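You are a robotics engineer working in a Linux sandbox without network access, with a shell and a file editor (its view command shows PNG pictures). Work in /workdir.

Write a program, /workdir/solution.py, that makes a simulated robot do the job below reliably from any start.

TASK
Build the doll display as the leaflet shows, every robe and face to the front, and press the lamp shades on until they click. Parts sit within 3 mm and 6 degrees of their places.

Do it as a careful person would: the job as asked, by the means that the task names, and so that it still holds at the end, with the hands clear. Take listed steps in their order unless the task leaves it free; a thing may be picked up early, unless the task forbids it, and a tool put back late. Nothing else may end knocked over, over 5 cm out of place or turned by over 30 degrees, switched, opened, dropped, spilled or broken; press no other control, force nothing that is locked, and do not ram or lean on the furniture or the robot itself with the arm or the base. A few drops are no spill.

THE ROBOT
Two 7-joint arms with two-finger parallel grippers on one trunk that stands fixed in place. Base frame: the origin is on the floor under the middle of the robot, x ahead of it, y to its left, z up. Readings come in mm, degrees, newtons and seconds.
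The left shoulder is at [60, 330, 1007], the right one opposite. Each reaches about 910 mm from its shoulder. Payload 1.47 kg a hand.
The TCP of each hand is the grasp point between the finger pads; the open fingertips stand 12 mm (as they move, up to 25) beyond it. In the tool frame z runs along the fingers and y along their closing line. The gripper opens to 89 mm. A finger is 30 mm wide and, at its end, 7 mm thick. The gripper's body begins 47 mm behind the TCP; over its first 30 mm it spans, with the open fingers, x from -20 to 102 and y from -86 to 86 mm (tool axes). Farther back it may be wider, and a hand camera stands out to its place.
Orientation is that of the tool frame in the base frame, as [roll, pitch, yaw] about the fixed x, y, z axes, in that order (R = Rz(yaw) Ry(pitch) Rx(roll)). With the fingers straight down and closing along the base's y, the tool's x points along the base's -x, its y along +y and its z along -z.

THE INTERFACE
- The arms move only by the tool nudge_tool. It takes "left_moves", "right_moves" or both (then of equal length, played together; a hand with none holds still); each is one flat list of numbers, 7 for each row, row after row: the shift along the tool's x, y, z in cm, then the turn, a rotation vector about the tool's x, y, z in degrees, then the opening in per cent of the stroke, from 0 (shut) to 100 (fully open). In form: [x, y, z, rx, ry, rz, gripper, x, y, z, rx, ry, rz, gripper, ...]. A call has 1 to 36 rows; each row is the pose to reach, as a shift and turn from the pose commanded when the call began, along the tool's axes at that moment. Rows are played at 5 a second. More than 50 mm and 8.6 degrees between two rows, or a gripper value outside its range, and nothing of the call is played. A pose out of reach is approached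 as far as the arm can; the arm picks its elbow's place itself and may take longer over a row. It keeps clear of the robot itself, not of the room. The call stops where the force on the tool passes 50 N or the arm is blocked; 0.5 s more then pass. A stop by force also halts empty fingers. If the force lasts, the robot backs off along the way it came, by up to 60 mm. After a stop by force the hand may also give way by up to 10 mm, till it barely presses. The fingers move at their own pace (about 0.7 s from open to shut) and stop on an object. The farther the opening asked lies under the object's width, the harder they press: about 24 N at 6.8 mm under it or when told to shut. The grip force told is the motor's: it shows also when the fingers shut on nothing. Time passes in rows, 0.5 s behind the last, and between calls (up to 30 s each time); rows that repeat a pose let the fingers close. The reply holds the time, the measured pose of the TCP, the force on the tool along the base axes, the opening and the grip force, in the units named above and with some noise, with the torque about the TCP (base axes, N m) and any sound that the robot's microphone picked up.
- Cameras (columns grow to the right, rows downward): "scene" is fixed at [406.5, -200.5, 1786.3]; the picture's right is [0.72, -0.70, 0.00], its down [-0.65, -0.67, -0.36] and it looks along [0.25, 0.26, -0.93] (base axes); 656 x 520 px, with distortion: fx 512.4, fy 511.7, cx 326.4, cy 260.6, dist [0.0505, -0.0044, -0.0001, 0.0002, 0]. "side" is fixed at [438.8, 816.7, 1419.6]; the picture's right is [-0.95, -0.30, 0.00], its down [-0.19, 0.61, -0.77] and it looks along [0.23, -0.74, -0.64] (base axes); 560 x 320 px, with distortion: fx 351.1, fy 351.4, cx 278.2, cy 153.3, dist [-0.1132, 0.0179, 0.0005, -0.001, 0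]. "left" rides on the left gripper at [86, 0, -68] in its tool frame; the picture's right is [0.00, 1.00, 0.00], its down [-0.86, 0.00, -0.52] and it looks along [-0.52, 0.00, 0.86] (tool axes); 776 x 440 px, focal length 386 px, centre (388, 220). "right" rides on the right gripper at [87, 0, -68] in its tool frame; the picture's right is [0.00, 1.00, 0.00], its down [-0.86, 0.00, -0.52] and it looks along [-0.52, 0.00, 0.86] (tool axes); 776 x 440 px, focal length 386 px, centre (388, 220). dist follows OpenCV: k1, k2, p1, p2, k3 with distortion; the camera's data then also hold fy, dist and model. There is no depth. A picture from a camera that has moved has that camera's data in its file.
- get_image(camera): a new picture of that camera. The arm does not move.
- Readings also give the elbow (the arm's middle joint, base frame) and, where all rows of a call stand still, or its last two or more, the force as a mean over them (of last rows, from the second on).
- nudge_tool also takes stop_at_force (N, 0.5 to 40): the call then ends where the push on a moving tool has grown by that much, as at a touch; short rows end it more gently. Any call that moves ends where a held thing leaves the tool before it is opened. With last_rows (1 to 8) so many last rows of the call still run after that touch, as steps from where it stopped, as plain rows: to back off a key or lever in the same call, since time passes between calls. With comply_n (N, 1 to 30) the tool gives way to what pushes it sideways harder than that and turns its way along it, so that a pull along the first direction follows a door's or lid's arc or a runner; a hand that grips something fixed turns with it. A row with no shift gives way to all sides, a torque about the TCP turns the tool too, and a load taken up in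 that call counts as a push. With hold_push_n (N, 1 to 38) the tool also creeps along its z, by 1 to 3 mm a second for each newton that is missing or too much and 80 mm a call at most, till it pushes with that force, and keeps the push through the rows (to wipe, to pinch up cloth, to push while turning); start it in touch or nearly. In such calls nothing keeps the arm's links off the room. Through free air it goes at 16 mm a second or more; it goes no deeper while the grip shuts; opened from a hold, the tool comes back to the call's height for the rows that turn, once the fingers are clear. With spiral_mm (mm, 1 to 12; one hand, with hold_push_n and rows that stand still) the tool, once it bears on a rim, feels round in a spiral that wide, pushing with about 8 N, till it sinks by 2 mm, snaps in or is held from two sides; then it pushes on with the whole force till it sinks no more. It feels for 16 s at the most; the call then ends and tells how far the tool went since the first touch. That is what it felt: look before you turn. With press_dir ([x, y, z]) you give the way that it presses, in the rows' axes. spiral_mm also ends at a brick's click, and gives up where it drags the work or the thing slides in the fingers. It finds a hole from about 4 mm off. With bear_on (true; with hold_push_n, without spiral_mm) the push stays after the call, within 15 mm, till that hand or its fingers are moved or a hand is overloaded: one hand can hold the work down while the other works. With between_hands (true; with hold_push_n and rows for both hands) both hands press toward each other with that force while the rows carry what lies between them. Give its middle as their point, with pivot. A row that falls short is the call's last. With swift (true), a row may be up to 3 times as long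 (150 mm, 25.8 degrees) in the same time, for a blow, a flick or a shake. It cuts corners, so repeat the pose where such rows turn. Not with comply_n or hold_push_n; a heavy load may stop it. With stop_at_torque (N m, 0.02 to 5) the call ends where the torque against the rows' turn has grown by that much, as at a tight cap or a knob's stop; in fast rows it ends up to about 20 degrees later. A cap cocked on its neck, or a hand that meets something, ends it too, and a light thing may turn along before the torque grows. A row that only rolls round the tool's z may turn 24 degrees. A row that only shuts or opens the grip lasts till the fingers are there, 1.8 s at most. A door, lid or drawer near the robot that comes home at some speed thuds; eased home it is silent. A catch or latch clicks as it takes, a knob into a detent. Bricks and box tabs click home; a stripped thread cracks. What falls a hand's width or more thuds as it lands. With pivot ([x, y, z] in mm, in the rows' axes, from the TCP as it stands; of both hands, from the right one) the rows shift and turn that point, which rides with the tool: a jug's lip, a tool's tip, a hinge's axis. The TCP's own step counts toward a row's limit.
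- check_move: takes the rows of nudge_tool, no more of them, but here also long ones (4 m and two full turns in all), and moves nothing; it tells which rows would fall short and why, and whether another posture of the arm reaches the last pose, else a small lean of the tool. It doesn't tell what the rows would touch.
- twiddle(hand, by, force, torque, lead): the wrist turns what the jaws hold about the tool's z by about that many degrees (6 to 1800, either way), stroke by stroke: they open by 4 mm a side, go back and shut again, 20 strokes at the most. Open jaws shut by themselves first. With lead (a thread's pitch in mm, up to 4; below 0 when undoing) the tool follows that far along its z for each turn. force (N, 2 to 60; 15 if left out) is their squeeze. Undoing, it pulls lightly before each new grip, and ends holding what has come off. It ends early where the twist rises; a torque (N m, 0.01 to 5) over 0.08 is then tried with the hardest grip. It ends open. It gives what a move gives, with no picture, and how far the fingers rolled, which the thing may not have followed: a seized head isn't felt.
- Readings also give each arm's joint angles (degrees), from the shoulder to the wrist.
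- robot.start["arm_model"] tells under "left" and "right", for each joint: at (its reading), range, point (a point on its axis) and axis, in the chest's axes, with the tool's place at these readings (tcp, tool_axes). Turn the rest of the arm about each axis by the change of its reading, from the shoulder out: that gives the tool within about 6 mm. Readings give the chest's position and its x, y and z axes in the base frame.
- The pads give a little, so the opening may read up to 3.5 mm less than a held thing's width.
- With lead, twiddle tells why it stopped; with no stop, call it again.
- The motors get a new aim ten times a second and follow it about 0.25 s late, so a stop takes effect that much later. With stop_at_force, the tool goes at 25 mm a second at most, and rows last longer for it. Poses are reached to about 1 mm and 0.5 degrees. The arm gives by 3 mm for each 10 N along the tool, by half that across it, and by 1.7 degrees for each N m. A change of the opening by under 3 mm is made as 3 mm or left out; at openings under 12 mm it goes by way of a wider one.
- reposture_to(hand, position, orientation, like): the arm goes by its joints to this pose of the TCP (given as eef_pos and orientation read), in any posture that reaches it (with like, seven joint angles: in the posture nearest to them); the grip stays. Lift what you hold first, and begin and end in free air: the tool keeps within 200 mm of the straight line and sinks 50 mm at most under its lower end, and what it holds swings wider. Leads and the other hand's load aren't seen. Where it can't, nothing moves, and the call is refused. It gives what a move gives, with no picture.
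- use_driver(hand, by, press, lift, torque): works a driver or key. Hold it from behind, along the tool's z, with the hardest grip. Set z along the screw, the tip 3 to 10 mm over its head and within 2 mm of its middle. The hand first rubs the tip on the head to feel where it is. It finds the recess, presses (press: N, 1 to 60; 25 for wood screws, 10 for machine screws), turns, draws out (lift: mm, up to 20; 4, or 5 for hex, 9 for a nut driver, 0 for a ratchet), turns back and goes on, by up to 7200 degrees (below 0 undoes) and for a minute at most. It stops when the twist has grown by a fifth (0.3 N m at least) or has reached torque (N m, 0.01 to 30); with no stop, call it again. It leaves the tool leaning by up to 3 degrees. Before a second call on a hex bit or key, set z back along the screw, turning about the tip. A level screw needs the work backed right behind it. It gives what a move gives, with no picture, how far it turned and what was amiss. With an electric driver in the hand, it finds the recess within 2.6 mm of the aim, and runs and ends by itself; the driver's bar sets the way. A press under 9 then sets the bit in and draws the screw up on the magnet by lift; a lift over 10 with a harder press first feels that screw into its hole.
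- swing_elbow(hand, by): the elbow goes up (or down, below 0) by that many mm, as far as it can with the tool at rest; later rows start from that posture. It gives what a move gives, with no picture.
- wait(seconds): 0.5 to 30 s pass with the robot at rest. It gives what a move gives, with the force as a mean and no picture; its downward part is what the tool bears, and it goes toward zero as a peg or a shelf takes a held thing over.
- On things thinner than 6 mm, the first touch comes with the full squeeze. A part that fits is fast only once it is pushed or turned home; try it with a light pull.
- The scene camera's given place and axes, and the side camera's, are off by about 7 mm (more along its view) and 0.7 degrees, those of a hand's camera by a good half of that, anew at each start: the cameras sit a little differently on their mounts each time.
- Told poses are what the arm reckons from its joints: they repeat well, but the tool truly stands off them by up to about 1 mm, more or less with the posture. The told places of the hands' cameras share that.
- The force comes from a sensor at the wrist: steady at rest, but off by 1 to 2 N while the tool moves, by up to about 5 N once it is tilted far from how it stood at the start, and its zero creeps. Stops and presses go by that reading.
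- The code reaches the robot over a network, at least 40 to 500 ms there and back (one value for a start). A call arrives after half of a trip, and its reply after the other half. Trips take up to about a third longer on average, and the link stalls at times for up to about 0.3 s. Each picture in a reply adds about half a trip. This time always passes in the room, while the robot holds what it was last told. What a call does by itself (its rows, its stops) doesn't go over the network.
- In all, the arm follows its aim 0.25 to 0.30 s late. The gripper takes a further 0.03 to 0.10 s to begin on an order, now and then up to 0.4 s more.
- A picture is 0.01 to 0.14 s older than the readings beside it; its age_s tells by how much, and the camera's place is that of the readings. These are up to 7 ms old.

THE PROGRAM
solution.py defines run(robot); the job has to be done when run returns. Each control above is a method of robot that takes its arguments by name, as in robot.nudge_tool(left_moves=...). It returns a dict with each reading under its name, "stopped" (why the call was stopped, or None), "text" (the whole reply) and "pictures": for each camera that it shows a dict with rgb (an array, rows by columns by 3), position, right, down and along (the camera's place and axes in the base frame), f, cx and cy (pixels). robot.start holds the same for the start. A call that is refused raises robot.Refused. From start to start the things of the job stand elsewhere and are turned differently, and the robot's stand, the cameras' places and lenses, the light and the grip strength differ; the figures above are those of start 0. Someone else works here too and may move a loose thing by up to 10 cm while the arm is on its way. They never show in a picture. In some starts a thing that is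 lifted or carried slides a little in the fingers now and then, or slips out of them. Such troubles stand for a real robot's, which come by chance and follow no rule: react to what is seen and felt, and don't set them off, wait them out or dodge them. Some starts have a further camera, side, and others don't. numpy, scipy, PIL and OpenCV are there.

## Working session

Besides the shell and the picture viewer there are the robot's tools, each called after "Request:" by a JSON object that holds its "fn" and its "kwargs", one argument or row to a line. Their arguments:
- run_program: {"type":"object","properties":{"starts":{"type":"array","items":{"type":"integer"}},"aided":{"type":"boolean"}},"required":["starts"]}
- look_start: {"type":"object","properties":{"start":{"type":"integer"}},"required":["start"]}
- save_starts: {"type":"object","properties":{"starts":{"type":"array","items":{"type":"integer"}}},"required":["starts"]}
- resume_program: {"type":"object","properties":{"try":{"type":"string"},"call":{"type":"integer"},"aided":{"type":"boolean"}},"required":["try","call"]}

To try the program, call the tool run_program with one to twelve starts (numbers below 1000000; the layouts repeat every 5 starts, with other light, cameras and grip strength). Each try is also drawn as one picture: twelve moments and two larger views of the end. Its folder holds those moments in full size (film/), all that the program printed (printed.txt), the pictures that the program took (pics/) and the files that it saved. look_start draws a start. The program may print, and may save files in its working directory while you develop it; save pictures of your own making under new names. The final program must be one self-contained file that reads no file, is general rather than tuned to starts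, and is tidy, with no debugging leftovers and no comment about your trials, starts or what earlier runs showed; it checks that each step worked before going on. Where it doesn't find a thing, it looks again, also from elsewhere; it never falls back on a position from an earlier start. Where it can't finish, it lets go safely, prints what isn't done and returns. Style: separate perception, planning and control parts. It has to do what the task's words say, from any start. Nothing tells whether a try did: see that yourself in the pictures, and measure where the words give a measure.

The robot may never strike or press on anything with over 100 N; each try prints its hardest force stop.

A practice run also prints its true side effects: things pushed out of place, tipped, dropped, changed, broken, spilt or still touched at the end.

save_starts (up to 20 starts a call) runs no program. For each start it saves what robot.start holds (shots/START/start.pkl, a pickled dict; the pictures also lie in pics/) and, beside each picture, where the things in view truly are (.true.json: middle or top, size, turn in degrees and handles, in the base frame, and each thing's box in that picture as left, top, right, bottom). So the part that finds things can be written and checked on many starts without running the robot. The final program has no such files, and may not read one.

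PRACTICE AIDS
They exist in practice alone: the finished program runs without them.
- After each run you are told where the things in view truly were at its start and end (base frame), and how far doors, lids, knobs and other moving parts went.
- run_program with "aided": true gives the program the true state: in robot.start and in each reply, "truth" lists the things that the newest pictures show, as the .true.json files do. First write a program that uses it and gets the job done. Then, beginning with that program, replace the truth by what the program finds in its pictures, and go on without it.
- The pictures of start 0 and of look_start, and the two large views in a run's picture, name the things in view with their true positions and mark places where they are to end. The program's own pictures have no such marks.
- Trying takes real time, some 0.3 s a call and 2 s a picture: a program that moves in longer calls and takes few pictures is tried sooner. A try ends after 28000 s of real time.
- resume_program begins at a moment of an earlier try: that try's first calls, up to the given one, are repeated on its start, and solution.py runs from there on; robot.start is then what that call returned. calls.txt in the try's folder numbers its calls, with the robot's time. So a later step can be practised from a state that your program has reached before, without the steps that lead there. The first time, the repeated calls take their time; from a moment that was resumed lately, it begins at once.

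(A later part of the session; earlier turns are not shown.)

View /workdir/runs/052_start121/pics/406_left.png

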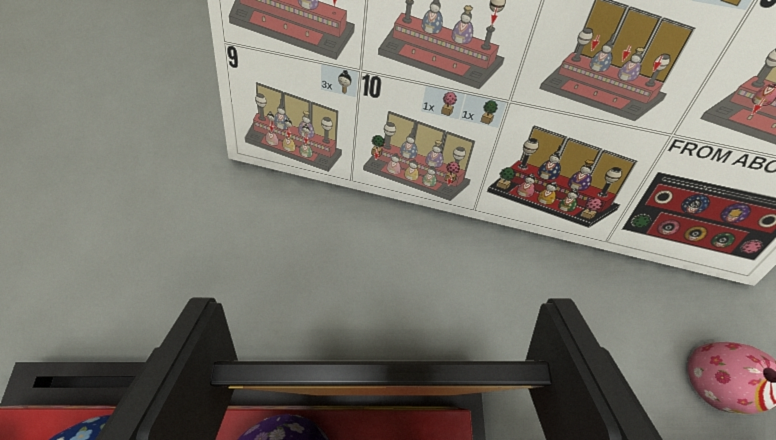

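```bash
cd /workdir; python3 - <<'E'
from PIL import Image
r='runs/052_start121/pics/'
ims=[Image.open(r+'%d_left.png'%n) for n in (335,338,342,348,353,629)]
W,H=ims[0].size
o=Image.new('RGB',(W*2,H*3))
for i,im in enumerate(ims): o.paste(im,((i%2)*W,(i//2)*H))
o.save('/tmp/m.png')
E
cat src/3_fit.py
```

```text
# ------------------------------------------------------------------------------------------------ perception

# Each paint's looks beside the table's grey: (red - green) and (blue - green) over brightness, and log brightness.
SWATCHES = [('grey', 0, 0, 0), ('grey', 0, 0, -0.35), ('black', 0.05, -0.02, -0.8), ('black', 0.1, -0.08, -1.4),
            ('white', 0.03, -0.01, 0.4), ('white', 0.07, -0.07, 0.15), ('red', 0.68, 0.02, 0), ('red', 0.62, 0, -0.7),
            ('red', 0.42, 0, 0.25), ('pink', 0.38, 0.11, 0.2), ('pink', 0.33, 0.1, -0.25), ('wood', 0.24, -0.22, 0.05),
            ('wood', 0.28, -0.24, -0.55), ('gold', 0.28, -0.44, -0.3), ('gold', 0.2, -0.45, 0.25),
            ('yellow', 0.21, -0.64, 0.1), ('blue', -0.15, 0.45, -0.5), ('purple', 0.25, 0.52, -0.3),
            ('green', -0.42, -0.3, -0.5)]
PAINTS = sorted({paint for paint, *_ in SWATCHES})
UNSEEN = len(PAINTS)
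EXPLAINED = UNSEEN + 1  # added to the number of a paint that a known thing accounts for
NEAR, FAR = (485, 865), (850, 960)  # two strips of the table, by x; the leaflet stands in the far one


def in_workspace(points, strip=NEAR):
    """Whether points lie over a strip of the table."""
    return np.all((points[..., :2] > (strip[0], -560)) & (points[..., :2] < (strip[1], 660)), axis=-1)


def widened(mask):
    return cv2.dilate(mask.astype(np.uint8), np.ones((5, 5), np.uint8)) > 0


class View:
    """A hand camera's picture. The camera's axes are x right, y down and z along; the fingers ride in front of it."""

    def __init__(self, picture, tool, mount, width):
        self.picture, self.tool, self.mount, self.width = picture, tool, mount, width
        self.rgb = np.asarray(picture['rgb'], np.float32)
        self.f, self.centre = picture['f'], np.array([picture['cx'], picture['cy']]) - 0.5
        self.size = np.array(self.rgb.shape[1::-1])
        self.camera, self.riders = tool @ mount, [(fingers_shape(round(width, 1)), tool)]

    def remounted(self, mount):
        return View(self.picture, self.tool, mount, self.width)

    def shows(self, point, border=0):
        return (point - self.camera.p) @ self.camera.R[:, 2] > 20 and self.contains(self.project(point), border)

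    def project(self, points):
        local = (points - self.camera.p) @ self.camera.R
        return self.centre + self.f * local[..., :2] / np.maximum(local[..., 2:], 1.)

    def at_height(self, pixels, z):
        flat = (pixels - self.centre) / self.f
        rays = np.c_[flat, np.ones(len(flat))] @ self.camera.R.T
        return self.camera.p + rays * ((z - self.camera.p[2]) / np.minimum(rays[:, 2], -1e-3))[:, None]

    def contains(self, pixels, border=3):
        return np.all((pixels > border) & (pixels < self.size - 1 - border), axis=-1)

    def sample(self, pixels):
        grid = pixels.astype(np.float32)
        return cv2.remap(self.rgb, grid[..., 0], grid[..., 1], cv2.INTER_LINEAR, borderMode=cv2.BORDER_REPLICATE)

    def layers(self, bodies):
        """The number of the uppermost solid at each pixel, from 1 on, and the solids and shapes so numbered."""
        pieces = sorted(((pose(solid.points), solid, shape) for shape, pose in bodies for solid in shape.solids),
                        key=lambda piece: piece[0][:, 2].max())
        image = np.zeros(self.rgb.shape[:2], np.uint16)
        for number, (points, _, _) in enumerate(pieces, 1):
            cv2.fillConvexPoly(image, cv2.convexHull(self.project(points).clip(-9999, 9999).astype(np.int32)), number)
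        return image, [piece[1:] for piece in pieces]

    @cached_property
    def paints(self):
        """Each pixel's paint, judged against the grey of the table. The wooden floor counts as grey."""
        pixels = np.mgrid[4:self.size[0]:8, 4:self.size[1]:8].reshape(2, -1).T
        colours = self.rgb[pixels[:, 1], pixels[:, 0]]
        plain = (np.ptp(colours, axis=1) < 0.25 * colours.max(1)) & (colours.max(1) > 90)
        table = plain & in_workspace(self.at_height(pixels, TABLE))
        grey = np.median(colours[table], axis=0) if table.sum() > 30 else np.full(3, 140.)
        relative = (cv2.blur(self.rgb, (3, 3)) + 2) / grey.astype(np.float32)
        red, green, blue = cv2.split(relative)
        bright = np.maximum(np.maximum(red, green), blue)
        warm, cool, level = (red - green) / bright, (blue - green) / bright, np.log(bright)
        distances = [(warm - w) ** 2 + (cool - c) ** 2 + 0.1 * (level - b) ** 2 for _, w, c, b in SWATCHES]
        paints = np.array([PAINTS.index(paint) for paint, *_ in SWATCHES], np.uint8)[np.argmin(distances, axis=0)]
        wood = np.argwhere(paints == PAINTS.index('wood'))
        paints[tuple(wood[~in_workspace(self.at_height(wood[:, ::-1], TABLE))].T)] = PAINTS.index('grey')
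        paints[widened(self.layers(self.riders)[0] > 0)] = UNSEEN
        return paints

    def paint_at(self, paints, points):
        pixels = self.project(points)
        inside = self.contains(pixels, 0)
        u, v = np.moveaxis(np.rint(pixels * inside[..., None]).astype(int), -1, 0)
        return np.where(inside, paints[v, u], UNSEEN)

    def explained(self, bodies):
        """The paints, with those marked that the given shapes account for."""
        paints, (layers, pieces) = self.paints.copy(), self.layers(bodies)
        for index, paint in enumerate(PAINTS):
            shows = [paint == solid.paint or (paint == 'white' and bool(shape.white)) for solid, shape in pieces]
            paints[widened(np.array([False] + shows)[layers]) & (self.paints == index)] += EXPLAINED
        return paints


def likeness(shape, places, turns, views, images):
    """For each pose, how well the paints in the views agree with the shape's and end at its outline (1 at best)."""
    points, normals, paints = shape.spots
    credit = np.tile(0.4 * np.isin(np.arange(EXPLAINED + len(PAINTS)), paints), (len(points), 1))
    credit[np.arange(len(points)), paints] = 1
    points, normals = points @ turns.transpose(0, 2, 1) + places[:, None], normals @ turns.transpose(0, 2, 1)
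    total = seen = 0
    for view, image in zip(views, images):
        if not view.contains(view.project(places), -100).any():
            continue
        facing = np.einsum('hnc,hc->hn', normals, unit(view.camera.p - points[:, 0]))
        found, around = (view.paint_at(image, points + margin * normals) for margin in (0, min(9, 0.2 * shape.radius)))
        rim, facing = np.abs(facing) < 0.3, np.maximum(facing, 0)
        spill = np.sum(rim * (around == paints), axis=1) / (rim.sum(1) + 1)
        weight = facing * (found != UNSEEN) / facing.sum(1, keepdims=True)
        total = total + np.sum(weight * (credit[np.arange(len(paints)), found] - 0.7 * spill[:, None]), axis=1)
        seen = seen + np.sum(weight * np.where(found == paints + EXPLAINED, 0.15, 1), axis=1)
    return total / np.maximum(seen, 0.6)


def spread(pixels, spacing):
    """Even samples along a polyline, as (segment, share of it); those at its sharp corners are left out."""
    steps = np.diff(pixels, axis=0)
    lengths = np.linalg.norm(steps, axis=1)
    ends = np.r_[0, np.cumsum(lengths)]
    at = np.arange(spacing / 2, min(ends[-1], 6000), spacing)
    segment, before, after = (np.clip(np.searchsorted(ends, at + d) - 1, 0, len(steps) - 1) for d in (0, -1.5, 1.5))
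    smooth = np.sum(unit(steps[before]) * unit(steps[after]), axis=1) > 0.6
    return segment[smooth], ((at - ends[segment]) / np.maximum(lengths[segment], 1e-9))[smooth]


class Outline:
    """The edges of a shape that a view should show: points on the shape, outward normals in the picture, tones."""

    def __init__(self, shape, pose, view, blockers=(), spacing=3.):
        rows, first, eye = [np.zeros((0, 9))], 0, view.camera.p
        everywhere = pose(shape.points)
        for index, piece in enumerate(shape.solids + shape.marks):
            start, first = first, first + len(piece.points)
            points = everywhere[start:first]
            if piece.tone is None or ((points - eye) @ view.camera.R[:, 2]).min() < 10:
                continue
            pixels = view.project(points)
            if isinstance(piece, Solid):
                order = cv2.convexHull(pixels.astype(np.float32), clockwise=True, returnPoints=False)[:, 0]
                order, facing = np.r_[order, order[0]], np.ones(len(points), bool)
            else:
                order = np.arange(len(points))
                facing = np.sum(piece.normals @ pose.R.T * unit(eye - points), axis=1) > piece.grazing
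                if not facing.any():
                    continue
            segment, share = spread(pixels[order], spacing)
            a, b = order[segment], order[segment + 1]
            way = unit(pixels[b] - pixels[a])
            rows.append(np.c_[start + a, start + b, share, -way[:, 1], way[:, 0], np.full(len(a), index),
                              np.tile(piece.tone, (len(a), 1))][facing[a]])
        rows = np.concatenate(rows)
        a, b, share = rows[:, 0].astype(int), rows[:, 1].astype(int), rows[:, 2:3]
        points = shape.points[a] * (1 - share) + shape.points[b] * share
        world = pose(points)
        seen = view.contains(view.project(world))
        seen[seen] &= ~shape.hides(pose, eye, world[seen], -0.8, rows[seen, 5].astype(int))
        for other, other_pose in list(blockers) + [rider for rider in view.riders if rider[0] is not shape]:
            seen[seen] &= ~other.hides(other_pose, eye, world[seen], 0.8)
        self.view, self.points, self.rows = view, points[seen], rows[seen]
        self.normals, self.tones = rows[seen, 3:5], rows[seen, 6:]
        distance = np.linalg.norm(pose(shape.centre) - eye)
        self.allowance = max(1., shape.roughness * view.f / distance)  # pixels that an edge may be off

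    def across(self, pose):
        """Where the points fall, in pixels along their normals."""
        return np.sum(self.view.project(pose(self.points)) * self.normals, axis=1)

    def edge_strength(self, pose, reach):
        """How strong an edge of the right tone lies at each half pixel along each normal."""
        offsets = np.arange(-reach, reach + 0.01, 0.5)
        lines = self.view.project(pose(self.points))[:, None] + offsets[:, None] * self.normals[:, None]
        sideways = self.normals[:, None, ::-1] * [1, -1]
        colours = sum(self.view.sample(lines + k * sideways) for k in (-1, 0, 1)) / 3
        inward = -2 * gaussian_filter1d(colours, 1.2, axis=1, order=1)
        size = np.linalg.norm(inward, axis=2)
        toned = np.einsum('nsc,nc->ns', inward, self.tones)
        return np.where(self.tones.any(1)[:, None], np.clip(2.5 * toned, 0, size), size)


def nearest_edges(strength, reach, width):
    """Offset (px) and strength of the most telling edge on each search line."""
    offsets = np.arange(-reach, reach + 0.01, 0.5)
    before, here, after = strength[:, :-2], strength[:, 1:-1], strength[:, 2:]
    peak = (here > before) & (here >= after)
    merit = np.where(peak, here / (here + 12) * np.exp(-(offsets[1:-1] / width) ** 2 / 2), 0)
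    best = merit.argmax(1)[:, None]
    before, here, after = (np.take_along_axis(v, best, 1)[:, 0] for v in (before, here, after))
    shift = np.clip(0.25 * (before - after) / np.minimum(before - 2 * here + after, -1e-6), -0.25, 0.25)
    return offsets[best[:, 0] + 1] + shift, np.where(merit.max(1) > 0, here, 0)


class Fit:
    """The pose at which a shape's edges lie on those in the views.

    slack is how far the guess may be off, along and about the given axes, with turns about a point of the shape.
    count tells how many of the edge samples were met. score is their share, or less if few of them fix one direction.
    """

    def __init__(self, shape, guess, views, slack, blockers=(), axes=np.eye(3), pivot=None):
        self.guess, self.slack, self.axes, self.blockers = guess, np.array(slack, float), axes, blockers
        self.sights = [(shape, view) for view in views]
        self.pivot = guess(shape.centre if pivot is None else pivot)
        self.state = np.zeros(len(slack))
        for breadth in (1., 0.25):
            self.search(breadth)
        for width in (2., 1.2, 0.7):
            self.refine(width)

    @property
    def pose(self):
        return self.pose_at(self.state)

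    def pose_at(self, state):
        move = state * self.slack
        return self.guess.turned(self.axes @ move[3:6], self.pivot).shifted(self.axes @ move[:3])

    def sighted_at(self, state):
        """The pose to be drawn in each view."""
        return [self.pose_at(state)] * len(self.sights)

    def linearise(self, spacing):
        """The outlines with their poses, and how their samples move with the state."""
        steps = np.r_[np.zeros((1, len(self.state))), 1e-3 * np.eye(len(self.state))]
        outlines, slopes = [], [np.zeros((0, len(self.state)))]
        for (shape, view), poses in zip(self.sights, zip(*(self.sighted_at(self.state + step) for step in steps))):
            outline = Outline(shape, poses[0], view, self.blockers, spacing * max(1., shape.radius / 70))
            if len(outline.points):
                places = np.array([outline.across(pose) for pose in poses])
                outlines.append((outline, poses[0]))
                slopes.append(1e3 * (places[1:] - places[0]).T)
        return outlines, np.concatenate(slopes)

    def search(self, breadth):
        """A random search over the slack that narrows in on the best overlap with strong edges."""
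        outlines, slopes = self.linearise(4.5)
        if not outlines:
            return
        extent = breadth * np.percentile(np.linalg.norm(slopes, axis=1), 90)
        reach = int(np.clip(1.5 * extent + 3, 4, 90))
        strength = np.concatenate([outline.edge_strength(pose, reach) for outline, pose in outlines])
        strength = (strength / (strength + 12)).astype(np.float32)
        strength[:, [0, -1]] = 0
        random, lines = np.random.default_rng(0), np.arange(len(strength))
        tries, scatter = np.zeros((1, 6)), 0.7 * breadth
        for count in (1500, 600, 600, 600):
            tries = np.r_[tries, random.choice(tries, count) + scatter * random.normal(size=(count, 6))]
            blur = max(1., 0.25 * extent * scatter / breadth)
            table = gaussian_filter1d(maximum_filter1d(strength, 2 * int(blur) + 1, axis=1), blur, axis=1)
            columns = np.clip(np.rint(2 * (tries @ slopes.T + reach)), 0, 4 * reach).astype(int)
            merit = table[lines, columns].mean(1) - 0.004 * np.sum((tries + self.state) ** 2, axis=1)
            tries, scatter = tries[np.argsort(-merit)[:20]], 0.35 * scatter
        self.state = self.state + tries[0]

    def refine(self, width):
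        """A robust least-squares step onto the edges within about width pixels."""
        self.outlines, slopes = self.linearise(3.)
        self.score, self.count, self.samples = 0, 0, len(slopes)
        if not self.outlines:
            return
        strength = np.concatenate([outline.edge_strength(pose, 6) for outline, pose in self.outlines])
        offsets, strength = nearest_edges(strength, 6, 1.5 * width)
        step = np.zeros(len(self.state))
        for _ in range(5):
            weights = strength ** 2 / (strength ** 2 + 100) / (1 + ((offsets - slopes @ step) / width) ** 2) ** 2
            normal = slopes.T @ (weights[:, None] * slopes) + np.eye(len(step))
            step = np.linalg.solve(normal, slopes.T @ (weights * offsets) - self.state)
        self.state = self.state + step
        self.judge(offsets - slopes @ step, strength, slopes[:, :3] / self.slack[:3])

    def judge(self, misses, strength, shifts):
        """Sets the score. The arm's poses are a little off, so each of many views may be off as a whole."""
        met, ends = [], np.cumsum([len(outline.points) for outline, _ in self.outlines])[:-1]
        for (outline, _), miss, edge in zip(self.outlines, np.split(misses, ends), np.split(strength > 4, ends)):
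            if len(self.sights) > 2:
                normals = outline.normals * (edge / (1 + (miss / 2) ** 2))[:, None]
                drift = np.linalg.solve(normals.T @ outline.normals + 5 * np.eye(2), normals.T @ miss)
                miss = miss - outline.normals @ drift.clip(-1.5, 1.5)
            met.append(edge & (np.abs(miss) < outline.allowance))
        met, floor = np.concatenate(met), 0.01 * np.sum(shifts ** 2) * np.eye(3)
        weakest = eigvalsh(shifts[met].T @ shifts[met] + met.mean() * floor, shifts.T @ shifts + floor)[0]
        self.score, self.count = min(met.mean(), weakest + 0.35), int(met.sum())


def simplest_fit(shape, guess, views, slack, *details, doubt=0., slides=()):
    """Like Fit, but a thing is taken to have shifted or turned much only where that explains the views better.

    doubt speaks against any turn; slides are sinkings that are tried as well. No pose gains by hiding edges.
    """
    moves = [(0, 0.12, 0.12), (0, 1, 0.12)] + [(slide, 0.5, 0.12) for slide in slides]
    best, found, expected = -1, None, 0
    for slide, shifted, turned in moves + [(0, 0.12, 1), (0, 1, 1), (0, 3.5, 3.5)]:
        cost = 0.025 * (shifted + turned) + doubt * (turned >= 1) + 0.11 * (slide > 0)
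        if 0.97 - cost > best:
            fit = Fit(shape, guess.shifted(-slide * UP), views, np.repeat([shifted, turned], 3) * slack, *details)
            expected = expected or fit.samples
            merit = fit.score * min(1, (fit.samples + 1) / (expected + 1)) - cost
            if merit > best:
                best, found = merit, fit
    return found


class MountFit(Fit):
    """A camera's mount, refined on its own fingers and on a thing that it saw from several places."""

    def __init__(self, hand_view, shape, guess, views):
        self.guess, self.pivot, self.axes, self.blockers = guess, guess.p, np.eye(3), ()
        self.slack, self.state = np.array([4, 4, 4, 0.1, 0.1, 1, 2, 2, 2, 0.5, 0.5, 0.5]), np.zeros(12)
        self.sights = [(hand_view.riders[0][0], hand_view)] * 3 + [(shape, view) for view in views]
        for width in (3., 2., 2., 1.2, 0.7, 0.7):
            self.refine(width)
        self.mount = hand_view.camera @ self.error(self.state)

    def error(self, state):
        move = (state * self.slack)[6:]
        return Pose(move[:3], rotation('xyz', *move[3:]))

    def sighted_at(self, state):
        back, poses = self.error(state).inverse(), [Pose()] * 3 + [self.pose_at(state)] * (len(self.sights) - 3)
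        return [view.camera @ back @ view.camera.inverse() @ pose for (_, view), pose in zip(self.sights, poses)]


def fingers_view(views):
    """A view in the tool frame that washes out the background of several, with the mount fitted to the fingers."""
    picture = dict(views[0].picture, rgb=np.percentile([view.rgb for view in views], 75, axis=0))
    view = View(picture, Pose(), views[0].mount, views[0].width)
    for slack in (7, 2):
        seen = Fit(view.riders[0][0], Pose(), [view], [slack] * 3 + [0.5] * 3, pivot=view.camera.p).pose
        view = view.remounted(seen.inverse() @ view.camera)
    return view


def whiteness(shape, pose, views, blockers):
    """Points all over a shape's main solid, each with the pixels that show it white less those in its own paint."""
    main, pixels = shape.solids[0], 0
    points, normals = main.surface(main.radius / 20)
    points, normals = pose(points), normals @ pose.R.T
    for view in views:
        rays, found = view.camera.p - points, view.paint_at(view.paints, points)
        facing = np.sum(normals * unit(rays), axis=1)
        shown = (facing > 0.2) & ~shape.hides(pose, view.camera.p, points, -0.4, np.zeros(len(points), int))
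        for other, other_pose in blockers:
            shown[shown] &= ~other.hides(other_pose, view.camera.p, points[shown])
        sign = 1 * np.isin(found, [PAINTS.index('white'), PAINTS.index('grey')]) - (found == PAINTS.index(main.paint))
        pixels = pixels + sign * shown * facing * (main.radius / 20 * view.f) ** 2 / np.sum(rays ** 2, axis=1)
    return points, pixels


def best_spin(shape, pose, views, blockers):
    """The pose turned about its own axis so that the shape's edges and white patches agree best with the views."""
    points, pixels = whiteness(shape, pose, views, blockers) if shape.white else (None, None)

    def merit(turned):
        outlines = [Outline(shape, turned, view, blockers, 2.) for view in views]
        edges = [outline.edge_strength(turned, 2)[:, 2:-2].max(1) for outline in outlines if len(outline.points)]
        strength = np.concatenate([[]] + edges)
        patches = pixels @ shape.white(turned.inverse()(points)) if shape.white else 0
        return np.sum(strength / (strength + 15) - 0.4) + patches / 30
    best = max((pose @ Pose.upright((0, 0, 0), spin) for spin in range(0, 360, 8)), key=merit)
    return best if merit(best) > merit(pose) + 8 else pose


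def fine_spin(fit):
    """The pose of a fit, refined with the shape free to turn about its own axis."""
    (shape, *_), views = zip(*fit.sights)
    return Fit(shape, fit.pose, views, [0.5, 0.5, 0.5, 0.3, 0.3, 6], fit.blockers, fit.pose.R, shape.centre * UP).pose


class Terrain:
    """How high the things stand, as maps that leave more and more room round them."""
    CELL, CORNER, SIZE = 1.5, np.array([330, -720]), np.array([440, 980])
    MARGINS = (0, 1, 2, 4, 8)  # cells

    def __init__(self, bodies):
        heights = np.full(self.SIZE, TABLE, np.float32)
        for shape, pose in bodies:
            for solid in shape.solids:
                patch = tuple(slice(along.min() - 1, along.max() + 2) for along in self.cells(pose(solid.points)))
                x, y = np.mgrid[patch] * self.CELL + self.CORNER[:, None, None]
                enter, leave = solid.crossing(pose.inverse()(np.dstack([x, y, 0 * x])), pose.R[2], 0.75)
                heights[patch] = np.maximum(heights[patch], np.where(enter < leave, leave - 0.75, 0))
        self.maps = [cv2.dilate(heights, cv2.getStructuringElement(cv2.MORPH_ELLIPSE, (2 * m + 1,) * 2))
                     for m in self.MARGINS]

    def cells(self, points):
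        cells = np.clip(np.rint((points[..., :2] - self.CORNER) / self.CELL).astype(np.int32), 1, self.SIZE - 2)
        return cells[..., 0], cells[..., 1]

    def height(self, points):
        return self.maps[0][self.cells(points)]

    def room(self, clouds):
        """How many of the margins each cloud of points keeps. Its lowest points may come close to the ground."""
        cells, z = self.cells(clouds), clouds[..., 2]
        allowance = 0.3 + 0.4 * (z - z.min(-1, keepdims=True))
        return sum(np.all(z - np.minimum(allowance, 0.3 + margin * self.CELL) > heights[cells], axis=-1)
                   for margin, heights in zip(self.MARGINS, self.maps))

    def lift(self, clouds):
        """How far each cloud of points has to rise to be well clear."""
        return np.max(self.maps[-1][self.cells(clouds)] + 12 - clouds[..., 2], axis=-1)

    def admits(self, cloud):
        return self.lift(cloud) < 6


def nearness(places, point):
    """From 1 at a point down to 0 far from it; 1 everywhere without a point."""
    return 1 if point is None else 1 / (1 + np.sum((places[:, :2] - point[:2]) ** 2, axis=1) / 100 ** 2)


def seeds(shape, views, images, ground, strip, lying, missed, random):
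    """Tries that put a spot of the shape where the views agree on its paint, more of them near where it was missed.

    A try is x and y of the middle, heading, lean and spin.
    """
    points, _, paints = shape.spots
    cells = np.mgrid[strip[0] + 3:strip[1]:4, -556:660:4].reshape(2, -1).T
    places = np.c_[cells, ground.height(cells) + (10 if lying else shape.centre[2])]
    found = np.array([view.paint_at(image, places) for view, image in zip(views, images)])
    tries = []
    for paint in np.unique(paints):
        agreement = np.sum(found == paint, axis=0) / (np.sum(found != UNSEEN, axis=0) + 0.5)
        votes = nearness(cells, missed) * agreement ** 3 + 1e-12
        count = int(300 + 2000 * np.mean(paints == paint))
        angles = random.uniform(0, 360, (count, 3)) * [1, 0.5 * lying, lying]
        spots = np.einsum('nij,nj->ni', rotation('ZYZ', *angles.T),
                          random.choice(points[paints == paint], count) - shape.centre)
        tries.append(np.c_[random.choice(cells, count, p=votes / votes.sum()) - 0.7 * spots[:, :2], angles])
    return np.concatenate(tries)


def leaders(order, places, axes, radius, count):
    """The best few tries of each of several groups that differ in place or axis; at most five groups to a place."""
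    groups = []
    while len(order) and len(groups) < count:
        here = np.linalg.norm(places - places[order[0]], axis=1) < radius
        alike = here[order] & (axes[order] @ axes[order[0]] > 0.75)
        groups.append(order[alike][:6])
        order = order[~(here[order] if sum(here[group[0]] for group in groups) >= 5 else alike)]
    return groups


def propose(shape, views, known, ground, strip, lying, missed):
    """Likely poses of a shape that rests on the ground, upright or lying in any way; best first."""
    random, images = np.random.default_rng(0), [view.explained(known) for view in views]
    tries = seeds(shape, views, images, ground, strip, lying, missed, random)
    scatter = np.array([0.4 * shape.radius] * 2 + [40, 25 * lying, 60 * lying])
    corners, count = shape.points[ConvexHull(shape.points).vertices], 12 if lying else 3
    corners = corners[::1 + len(corners) // 100] - shape.centre
    for _ in range(6):
        turns = rotation('ZYZ', *tries[:, 2:].T)
        hulls = corners @ turns.transpose(0, 2, 1)
        heights = np.max(ground.height(hulls[..., :2] + tries[:, None, :2]) - hulls[..., 2], axis=1)
        places = np.c_[tries[:, :2], heights] - turns @ shape.centre
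        merit = likeness(shape, places, turns, views, images) * in_workspace(tries, strip)
        merit *= 0.7 + 0.3 * nearness(tries, missed)
        groups = leaders(np.argsort(-merit), tries[:, :2], turns[:, :, 2], min(shape.radius, 30), count + 2)
        best = [(merit[group[0]], Pose(places[group[0]], turns[group[0]])) for group in groups]
        tries = tries[np.concatenate(groups)]
        tries = np.r_[tries, random.choice(tries, 200 * count) + scatter * random.normal(size=(200 * count, 5))]
        scatter = 0.55 * scatter
    return [pose for merit, pose in best[:count] if merit > 0.2]
```

View /tmp/m.png

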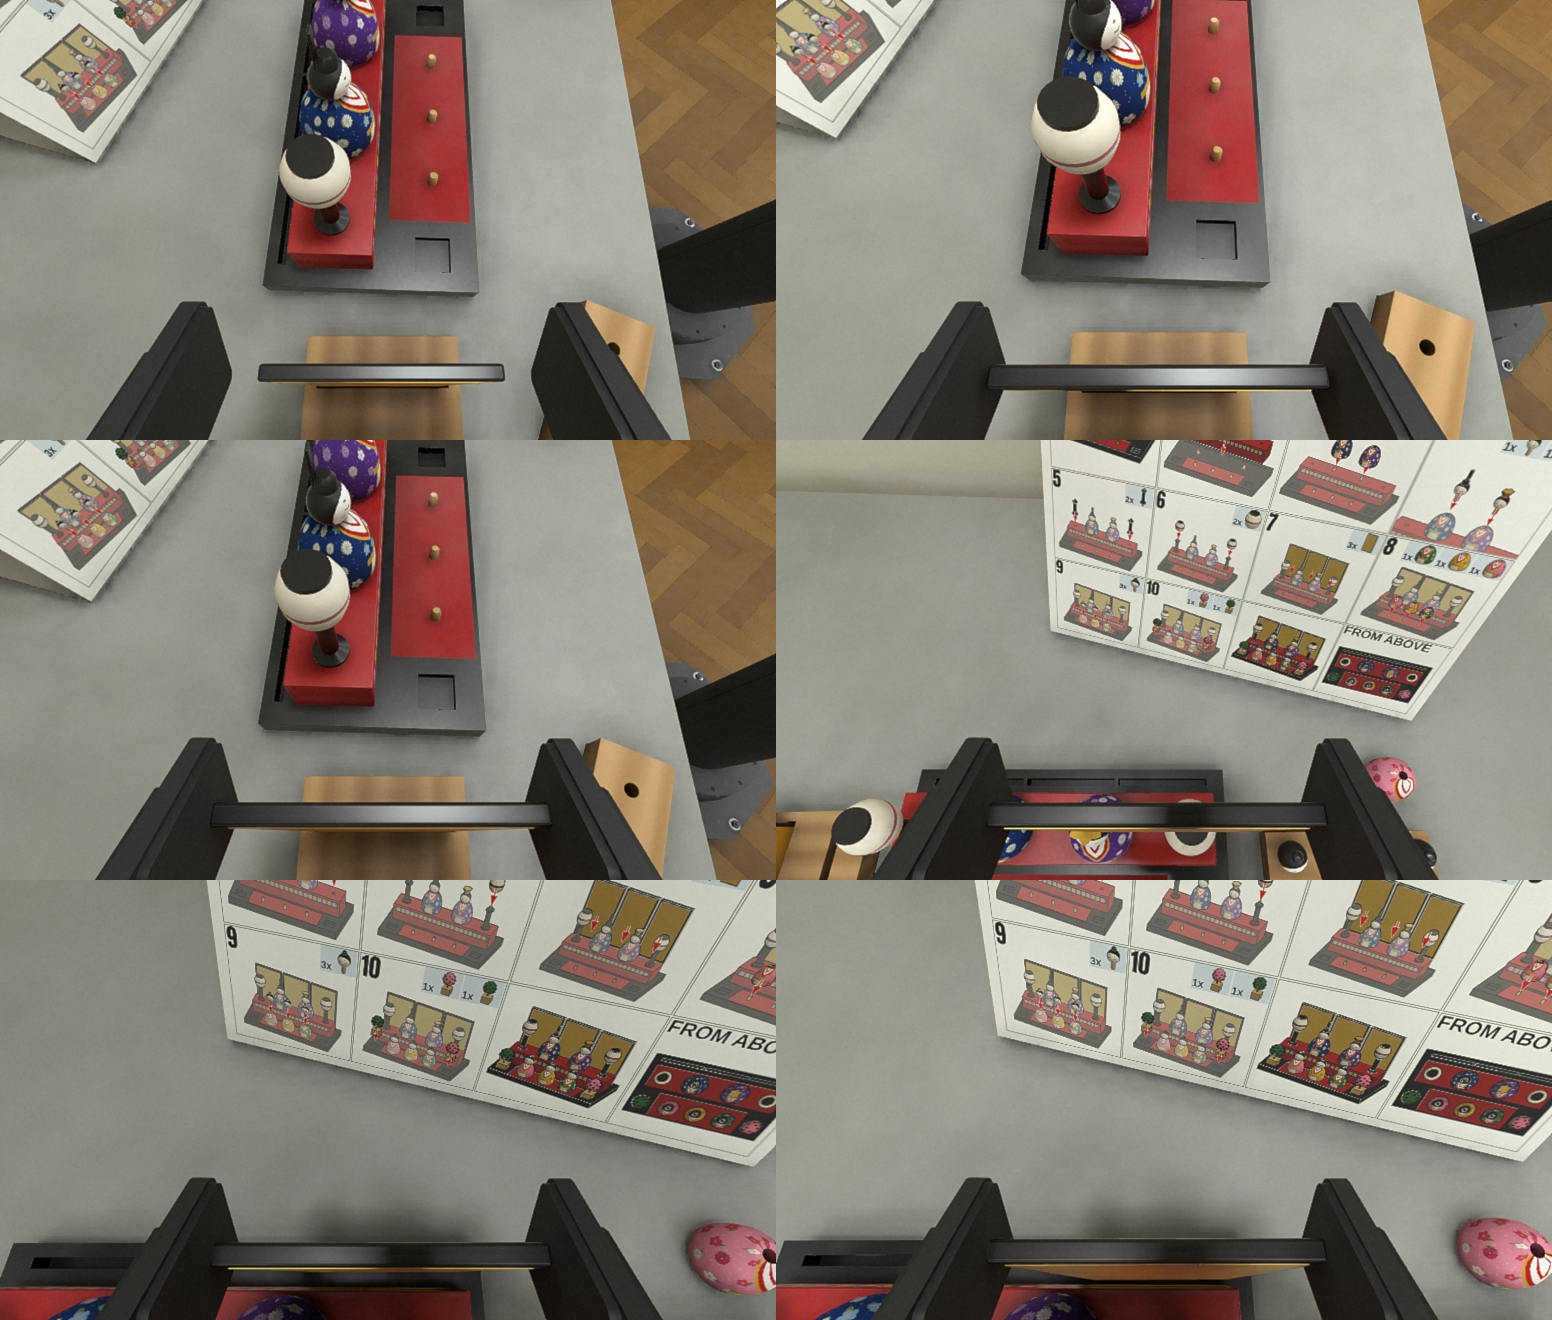

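```bash
cd /workdir; cat dev/u7.py | head -70; sed -n 150,200p src/2_kit.py; grep -n "def leaf_shape" -A16 src/2_kit.py; grep -n "def dais_shape" -A22 src/2_kit.py; ls runs/052_start121/pics | head -40 | tr '\n' ' '
```

```text
# synthetic layouts through the control code, with a kinematic stand-in for the robot
exec(open('/workdir/dev/lib3.py').read())
import re
D={}
for run in ['042_start%d'%k for k in range(77,82)]:
    c=[int(re.search(r' c(\d+)\]',l).group(1)) for l in open('/workdir/runs/%s/log.txt'%run) if '===== step 1' in l][0]
    sc,arms,pl,st=state(run,c)
    for n,t in sc.things.items():
        if t.base is None: D.setdefault(n,[]).append((*t.pose.p[:2],wrap(t.pose.yaw,360/max(min(t.kind.symmetry,4),2 if t.kind.holes else 1))))
class Fake:
    start=st; Refused=RuntimeError
LOG=[]
def chase(arm,poses):
    q=arm.joints
    for p in poses:
        q2=arm.chain.follow(q,p)
        if q2 is None: return None
        q=q2
    return q
def move(arm,*goals,**k):
    if goals:
        q=chase(arm,goals)
        if q is None: LOG.append('SHORT'); q=arm.joints
        arm.joints=q; arm.pose=arm.commanded=goals[-1]
        if k.get('stop_at_force')==6 and k.get('pace')==1.2 and not SINK[0]: arm.pose=arm.commanded=goals[-1].shifted(12*UP)
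    arm.width=max(arm.opening,arm.jaws.shut) if arm.jaws else arm.opening; arm.snapped|='hold_push_n' in k
    return dict(stopped=None)
def swing_to(arm,goal,q):
    q=arm.chain.follow(q,goal) if arm.chain.follow(q,goal) is not None else arm.chain.solve(goal)
    if q is None: return False
    if B.scene.held_by(arm): LOG.append('swing')
    arm.joints=q; arm.pose=arm.commanded=goal; return True
SINK=[0]; _i=Builder.insert
def insert(s,arm,thing,goal,tr): SINK[0]=tr.sink>=1; return _i(s,arm,thing,goal,tr)
Builder.insert=insert
Arm.move=move; Arm.swing_to=swing_to; Arm.can_follow=lambda a,poses:chase(a,poses) is not None
class V: riders=[]
Arm.look=lambda a:V(); Scene.in_sight=lambda *a:False; Scene.respin=lambda *a:None; Scene.track_held=lambda *a:True
def track(s,t,v,*a,**k): t.seen_at(t.pose); return True
Scene.track=track
import os
TR=os.environ.get('TR')
def tr_(cls,name,f):
    old=getattr(cls,name)
    def new(*a,**k):
        r=old(*a,**k)
        if TR and TR in CUR[0]: print('    ',name,*f(r,*a,**k))
        return r
    setattr(cls,name,new)
CUR=['']; np.set_printoptions(precision=0,suppress=True,linewidth=200)
def st_(arm,p): return int(arm.chain.stretch(p.p,p.R))
tr_(Planner,'transfer',lambda r,s,t:(t.held,r.arm.hand,ht((t.pose@r.grip).R),ht((r.target@r.grip).R),getattr(r.base,'name',None),r.target.p,'str',st_(r.arm,t.pose@r.grip),st_(r.arm,r.target@r.grip),np.degrees(r.posture)) if r else ())
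tr_(Builder,'glide',lambda r,s,a,g:(r,a.hand,a.pose.p,'->',g.p,ht(g.R),np.degrees(a.joints),'' if r else [(max(st_(a,p) for p in rt),int(max(p.p[2] for p in rt)),next((i for i in range(len(rt)) if chase(a,rt[:i+1]) is None),None),len(rt)) for rt in s.planner.routes(a,g)]))
tr_(Arm,'swing_to',lambda r,a,g,q:(r,g.p,np.degrees(a.joints)))
seed=int(sys.argv[1]); W=float(sys.argv[3])
for k in range(seed,seed+int(sys.argv[2])):
    FIX=eval(os.environ.get('FIX','{}'))
    rng=np.random.default_rng(k); B=Builder(Fake); sc=B.scene; mirror=len(sys.argv)>4
    for n,v in D.items():
        v=np.array(v); t=sc.things[n]; m,s=v.mean(0),v.std(0,ddof=1)*W
        for j in range(500):
            x,y,a=m+s*(1+j/200)*rng.uniform(-1.8,1.8,3)
            if mirror: y,a=-y,-a
            P=Pose.upright((x,y,TABLE),a); t.local=None; pts=P(np.r_[t.shape.points,t.shape.spots[0]]); pts[:,2]=TABLE+8
            if pts[:,0].min()>500 and pts[:,0].max()<870 and all(o.shape.distance(o.pose.inverse()(pts)).min()>22 for o in sc.things.values() if o.known and o.base is None): break
        if n in FIX: P=Pose.upright((*FIX[n][:2],TABLE),FIX[n][2])
        t.put(P,None); t.seated=True
    out=[]; t0=time.time(); lay={n:np.r_[t.pose.p[:2],t.pose.yaw].astype(int) for n,t in sc.things.items() if t.base is None}
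    for t in sc.parts:
        LOG.clear(); n=0; CUR[0]=t.name
        jaws, bites = Jaws(50.5, 61), ((11.75, 0, -1, 6.7),)
    else:
        shape = body_shape(paint, 21.9, 40, 39, [(29.8, 57), (43.1, 36.5), (49.8, 26.2)], 4.2)
        jaws, bites = Jaws(43, 53), ((10, 0, -1, 5.5),)
    return Kind(shape, 1, jaws, bites, bites, entry=11)


def head_kind(shape):
    return Kind(shape, 1, Jaws(24.5, 35), ((27, 0, -1, 6),), ((27, 0, -1, 6), (27, 0, -1, 4), (27, 0, 0, 4)),
                sides=(5, 0, 4), entry=15, repose=70)


def tree_kind(paint, tone):
    return Kind(tree_shape(paint, tone), 4, Jaws(37.2, 51), ((46, 0, -1, 12),), ((46, 0, -1, 8), (46, 0, 0, 7)),
                tilt=40, entry=6, keyed=True)


def holder_kind(x, y, height, mouth, holes):
    """A wooden block. Its holes come in the order in which it is packed."""
    mouths = [Mark(mouth + (*hole.p[:2], height), UP, DARK) for hole in holes]
    rim = frame((-x, x), (-y, y), height, unit([1, 0.3, -0.3]))
    return Kind(Shape([box((-x, x), (-y, y), (0, height), 'wood')], [rim] + mouths), holes=holes)


BARE_HEAD = head_kind(bare_head_shape())
STEP = Kind(step_shape(), 2, Jaws(56, 67), ((24, 0, -1, 12), (24, 22, -1, 12), (33, 0, -1, 6), (24, 45, -1, 12)),
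            ((24, 0, 0, 8),), sides=(20, 10, np.inf), entry=11, weight=3, keyed=True)
STEM = Kind(stem_shape(), SPINS, Jaws(12, 33), ((40, 0, 1, 5),), ((36, 0, 0, 5), (36, 0, 0, 3.5)), tilt=28, entry=13)
SHADE = Kind(shade_shape(), SPINS, Jaws(34.4, 44), ((18.5, 0, -1, 10),), ((18.5, 0, -1, 7), (18.5, 0, 0, 6)), entry=9.5)
LEAF = Kind(leaf_shape(), 2, Jaws(85.5, OPEN), ((143, 0, -1, 7), (143, 2, -1, 5), (146, 2, -1, 5)),
            ((143, 0, -1, 1.7), (143, 0, 1, 1.2), (135, 0, 0, 1.2), (105, 0, 1, 1.2), (70, 0, 0, 1.2), (20, 0, 0, 1.2)),
            sides=(20, 0, np.inf), tilt=40, blind=50, entry=14, keyed=True, play=4, repose=90)

# The things that parts stand on or in; they stay where they are.
FIXTURES = {
    'dais': Kind(dais_shape()),
    'rack': holder_kind(52.5, 74.7, 22, frame((-43.8, 43.8), (-3.5, 3.5), 0, DARK).points,
                        [Pose((0, y, 6), rotation('xyz', 0, lean, 90)) for y, lean in ((-44.7, -3), (45, 3), (0, 3))]),
    'head block': holder_kind(45, 75, 24, ring(4.5, 0, count=20),
                              [Pose((x, y, 8.4)) for x, y in ((-26, -28), (-26, 28), (26, 56), (26, 0), (26, -56))]),
    'stem block': holder_kind(25, 55, 22, ring(4.6, 0, count=20), [Pose((0, -28, 9)), Pose((0, 28, 9))]),
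}

# The leaflet's steps in their order: the part, its kind, its holder, what it goes on, and where.
LEAFLET = [
    ('step', STEP, None, 'dais', (26, 0, 20)),
    ('blue body', body_kind('blue', True), None, 'step', (0, 42, 40)),
    ('purple body', body_kind('purple', True), None, 'step', (0, -42, 40)),
    ('hatted head', head_kind(hatted_head_shape()), 'head block', 'blue body', (0, 0, 31)),
    ('crowned head', head_kind(crowned_head_shape()), 'head block', 'purple body', (0, 0, 31)),
    ('right stem', STEM, 'stem block', 'step', (0, -110, 27)),
100:def leaf_shape():
101-    panel = [(-39.2, 3.2), (39.2, 3.2), (39.2, 150.6), (-39.2, 150.6), (-39.2, 3.2)]
102-    marks = [Mark([(2.94 * side, y, z) for y, z in panel[::side]], [side, 0, 0], unit([1, 0.6, -0.6]), 0.03)
103-             for side in (-1, 1)]
104-    return Shape([box((-2.6, 2.6), (-42.5, 42.5), (0, 154.5), 'gold')],
105-                 marks + [frame((-2.4, 2.4), (-42.1, 42.1), 155, ANY)])
106-
107-
108-def tree_shape(paint, tone):
109-    """A pot and a crown, on which the blossoms or fruits lie in a golden spiral."""
110-    turns = rotation('ZY', 107 - 137.5 * np.arange(20), np.degrees(np.arccos(0.91 - 0.0435 * np.arange(20))))
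111-    marks = [Mark(turn[:, 2] * [19.9, 19.9, 22.1] + 46 * UP + ring(2.2, 0, count=10) @ turn.T, turn[:, 2], unit(tone))
112-             for turn in turns]
113-    return Shape([box((-13, 13), (-13, 13), (0, 21.3), 'wood'), lathe([(2.5, 21.3), (2.5, 34)], 'black', count=12),
114-                  lathe([(2.5, 31), (16.7, 38.2)] + arc(18.45, 46.2, 22.45, 0), paint)], marks, roughness=0.8)
115-
116-
13:def dais_shape():
14-    size = (-80, 80), (-150, 150), (1, 19.6)
15-    solids = [box(*size, 'black', None), box((-76, -12), (-95, 95), (19, 20.1), 'red', None)]
16-    solids += [peg(3.85, 19.7, (-46, y)) for y in (-60, 0, 60)] + [peg(4.9, 20, (26, y), LIGHT) for y in (-75, 75)]
17-    marks = lacquered(*size, DARK) + [frame((-76, -12), (-95, 95), 20.1, RED)]
18-    marks += [frame((64.9, 71.1), (y - 43.2, y + 43.2), 19.6, DARK) for y in (-90, 0, 90)]
19-    marks += [frame((-59.45, -32.55), (y - 13.45, y + 13.45), 19.6, ANY) for y in (-122, 122)]
20-    return Shape(solids, marks)
21-
22-
23-def step_shape():
24-    size = (-27.8, 27.8), (-134.8, 134.8), (0.5, 39.8)
25-    return Shape([box(*size, 'red', None)] + [peg(3.7, 39.8, (0, y)) for y in (-42, 42)],
26-                 lacquered(*size, RED) + [Mark(ring(4.5, 39.8, (0, y), 16), UP, DARK) for y in (-110, 110)])
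27-
28-
29-def bore(radius):
30-    """The mouth of the hole in a thing's underside."""
31-    return Mark(ring(radius, 0, count=20)[::-1], -UP, DARK)
32-
33-
34-def body_shape(paint, radius, height, top, collar, sash):
35-    """A robed dome. collar gives the latitude and spread of its V-shaped edges, sash where its apron ends."""
000_left.json 000_left.png 000_right.json 000_right.png 000_scene.json 000_scene.png 000_side.json 000_side.png 005_left.json 005_left.png 010_left.json 010_left.png 013_left.json 013_left.png 018_left.json 018_left.png 022_left.json 022_left.png 028_left.json 028_left.png 037_right.json 037_right.png 042_right.json 042_right.png 047_right.json 047_right.png 052_right.json 052_right.png 056_right.json 056_right.png 062_right.json 062_right.png 071_left.json 071_left.png 075_left.json 075_left.png 080_left.json 080_left.png 085_left.json 085_left.png 
```

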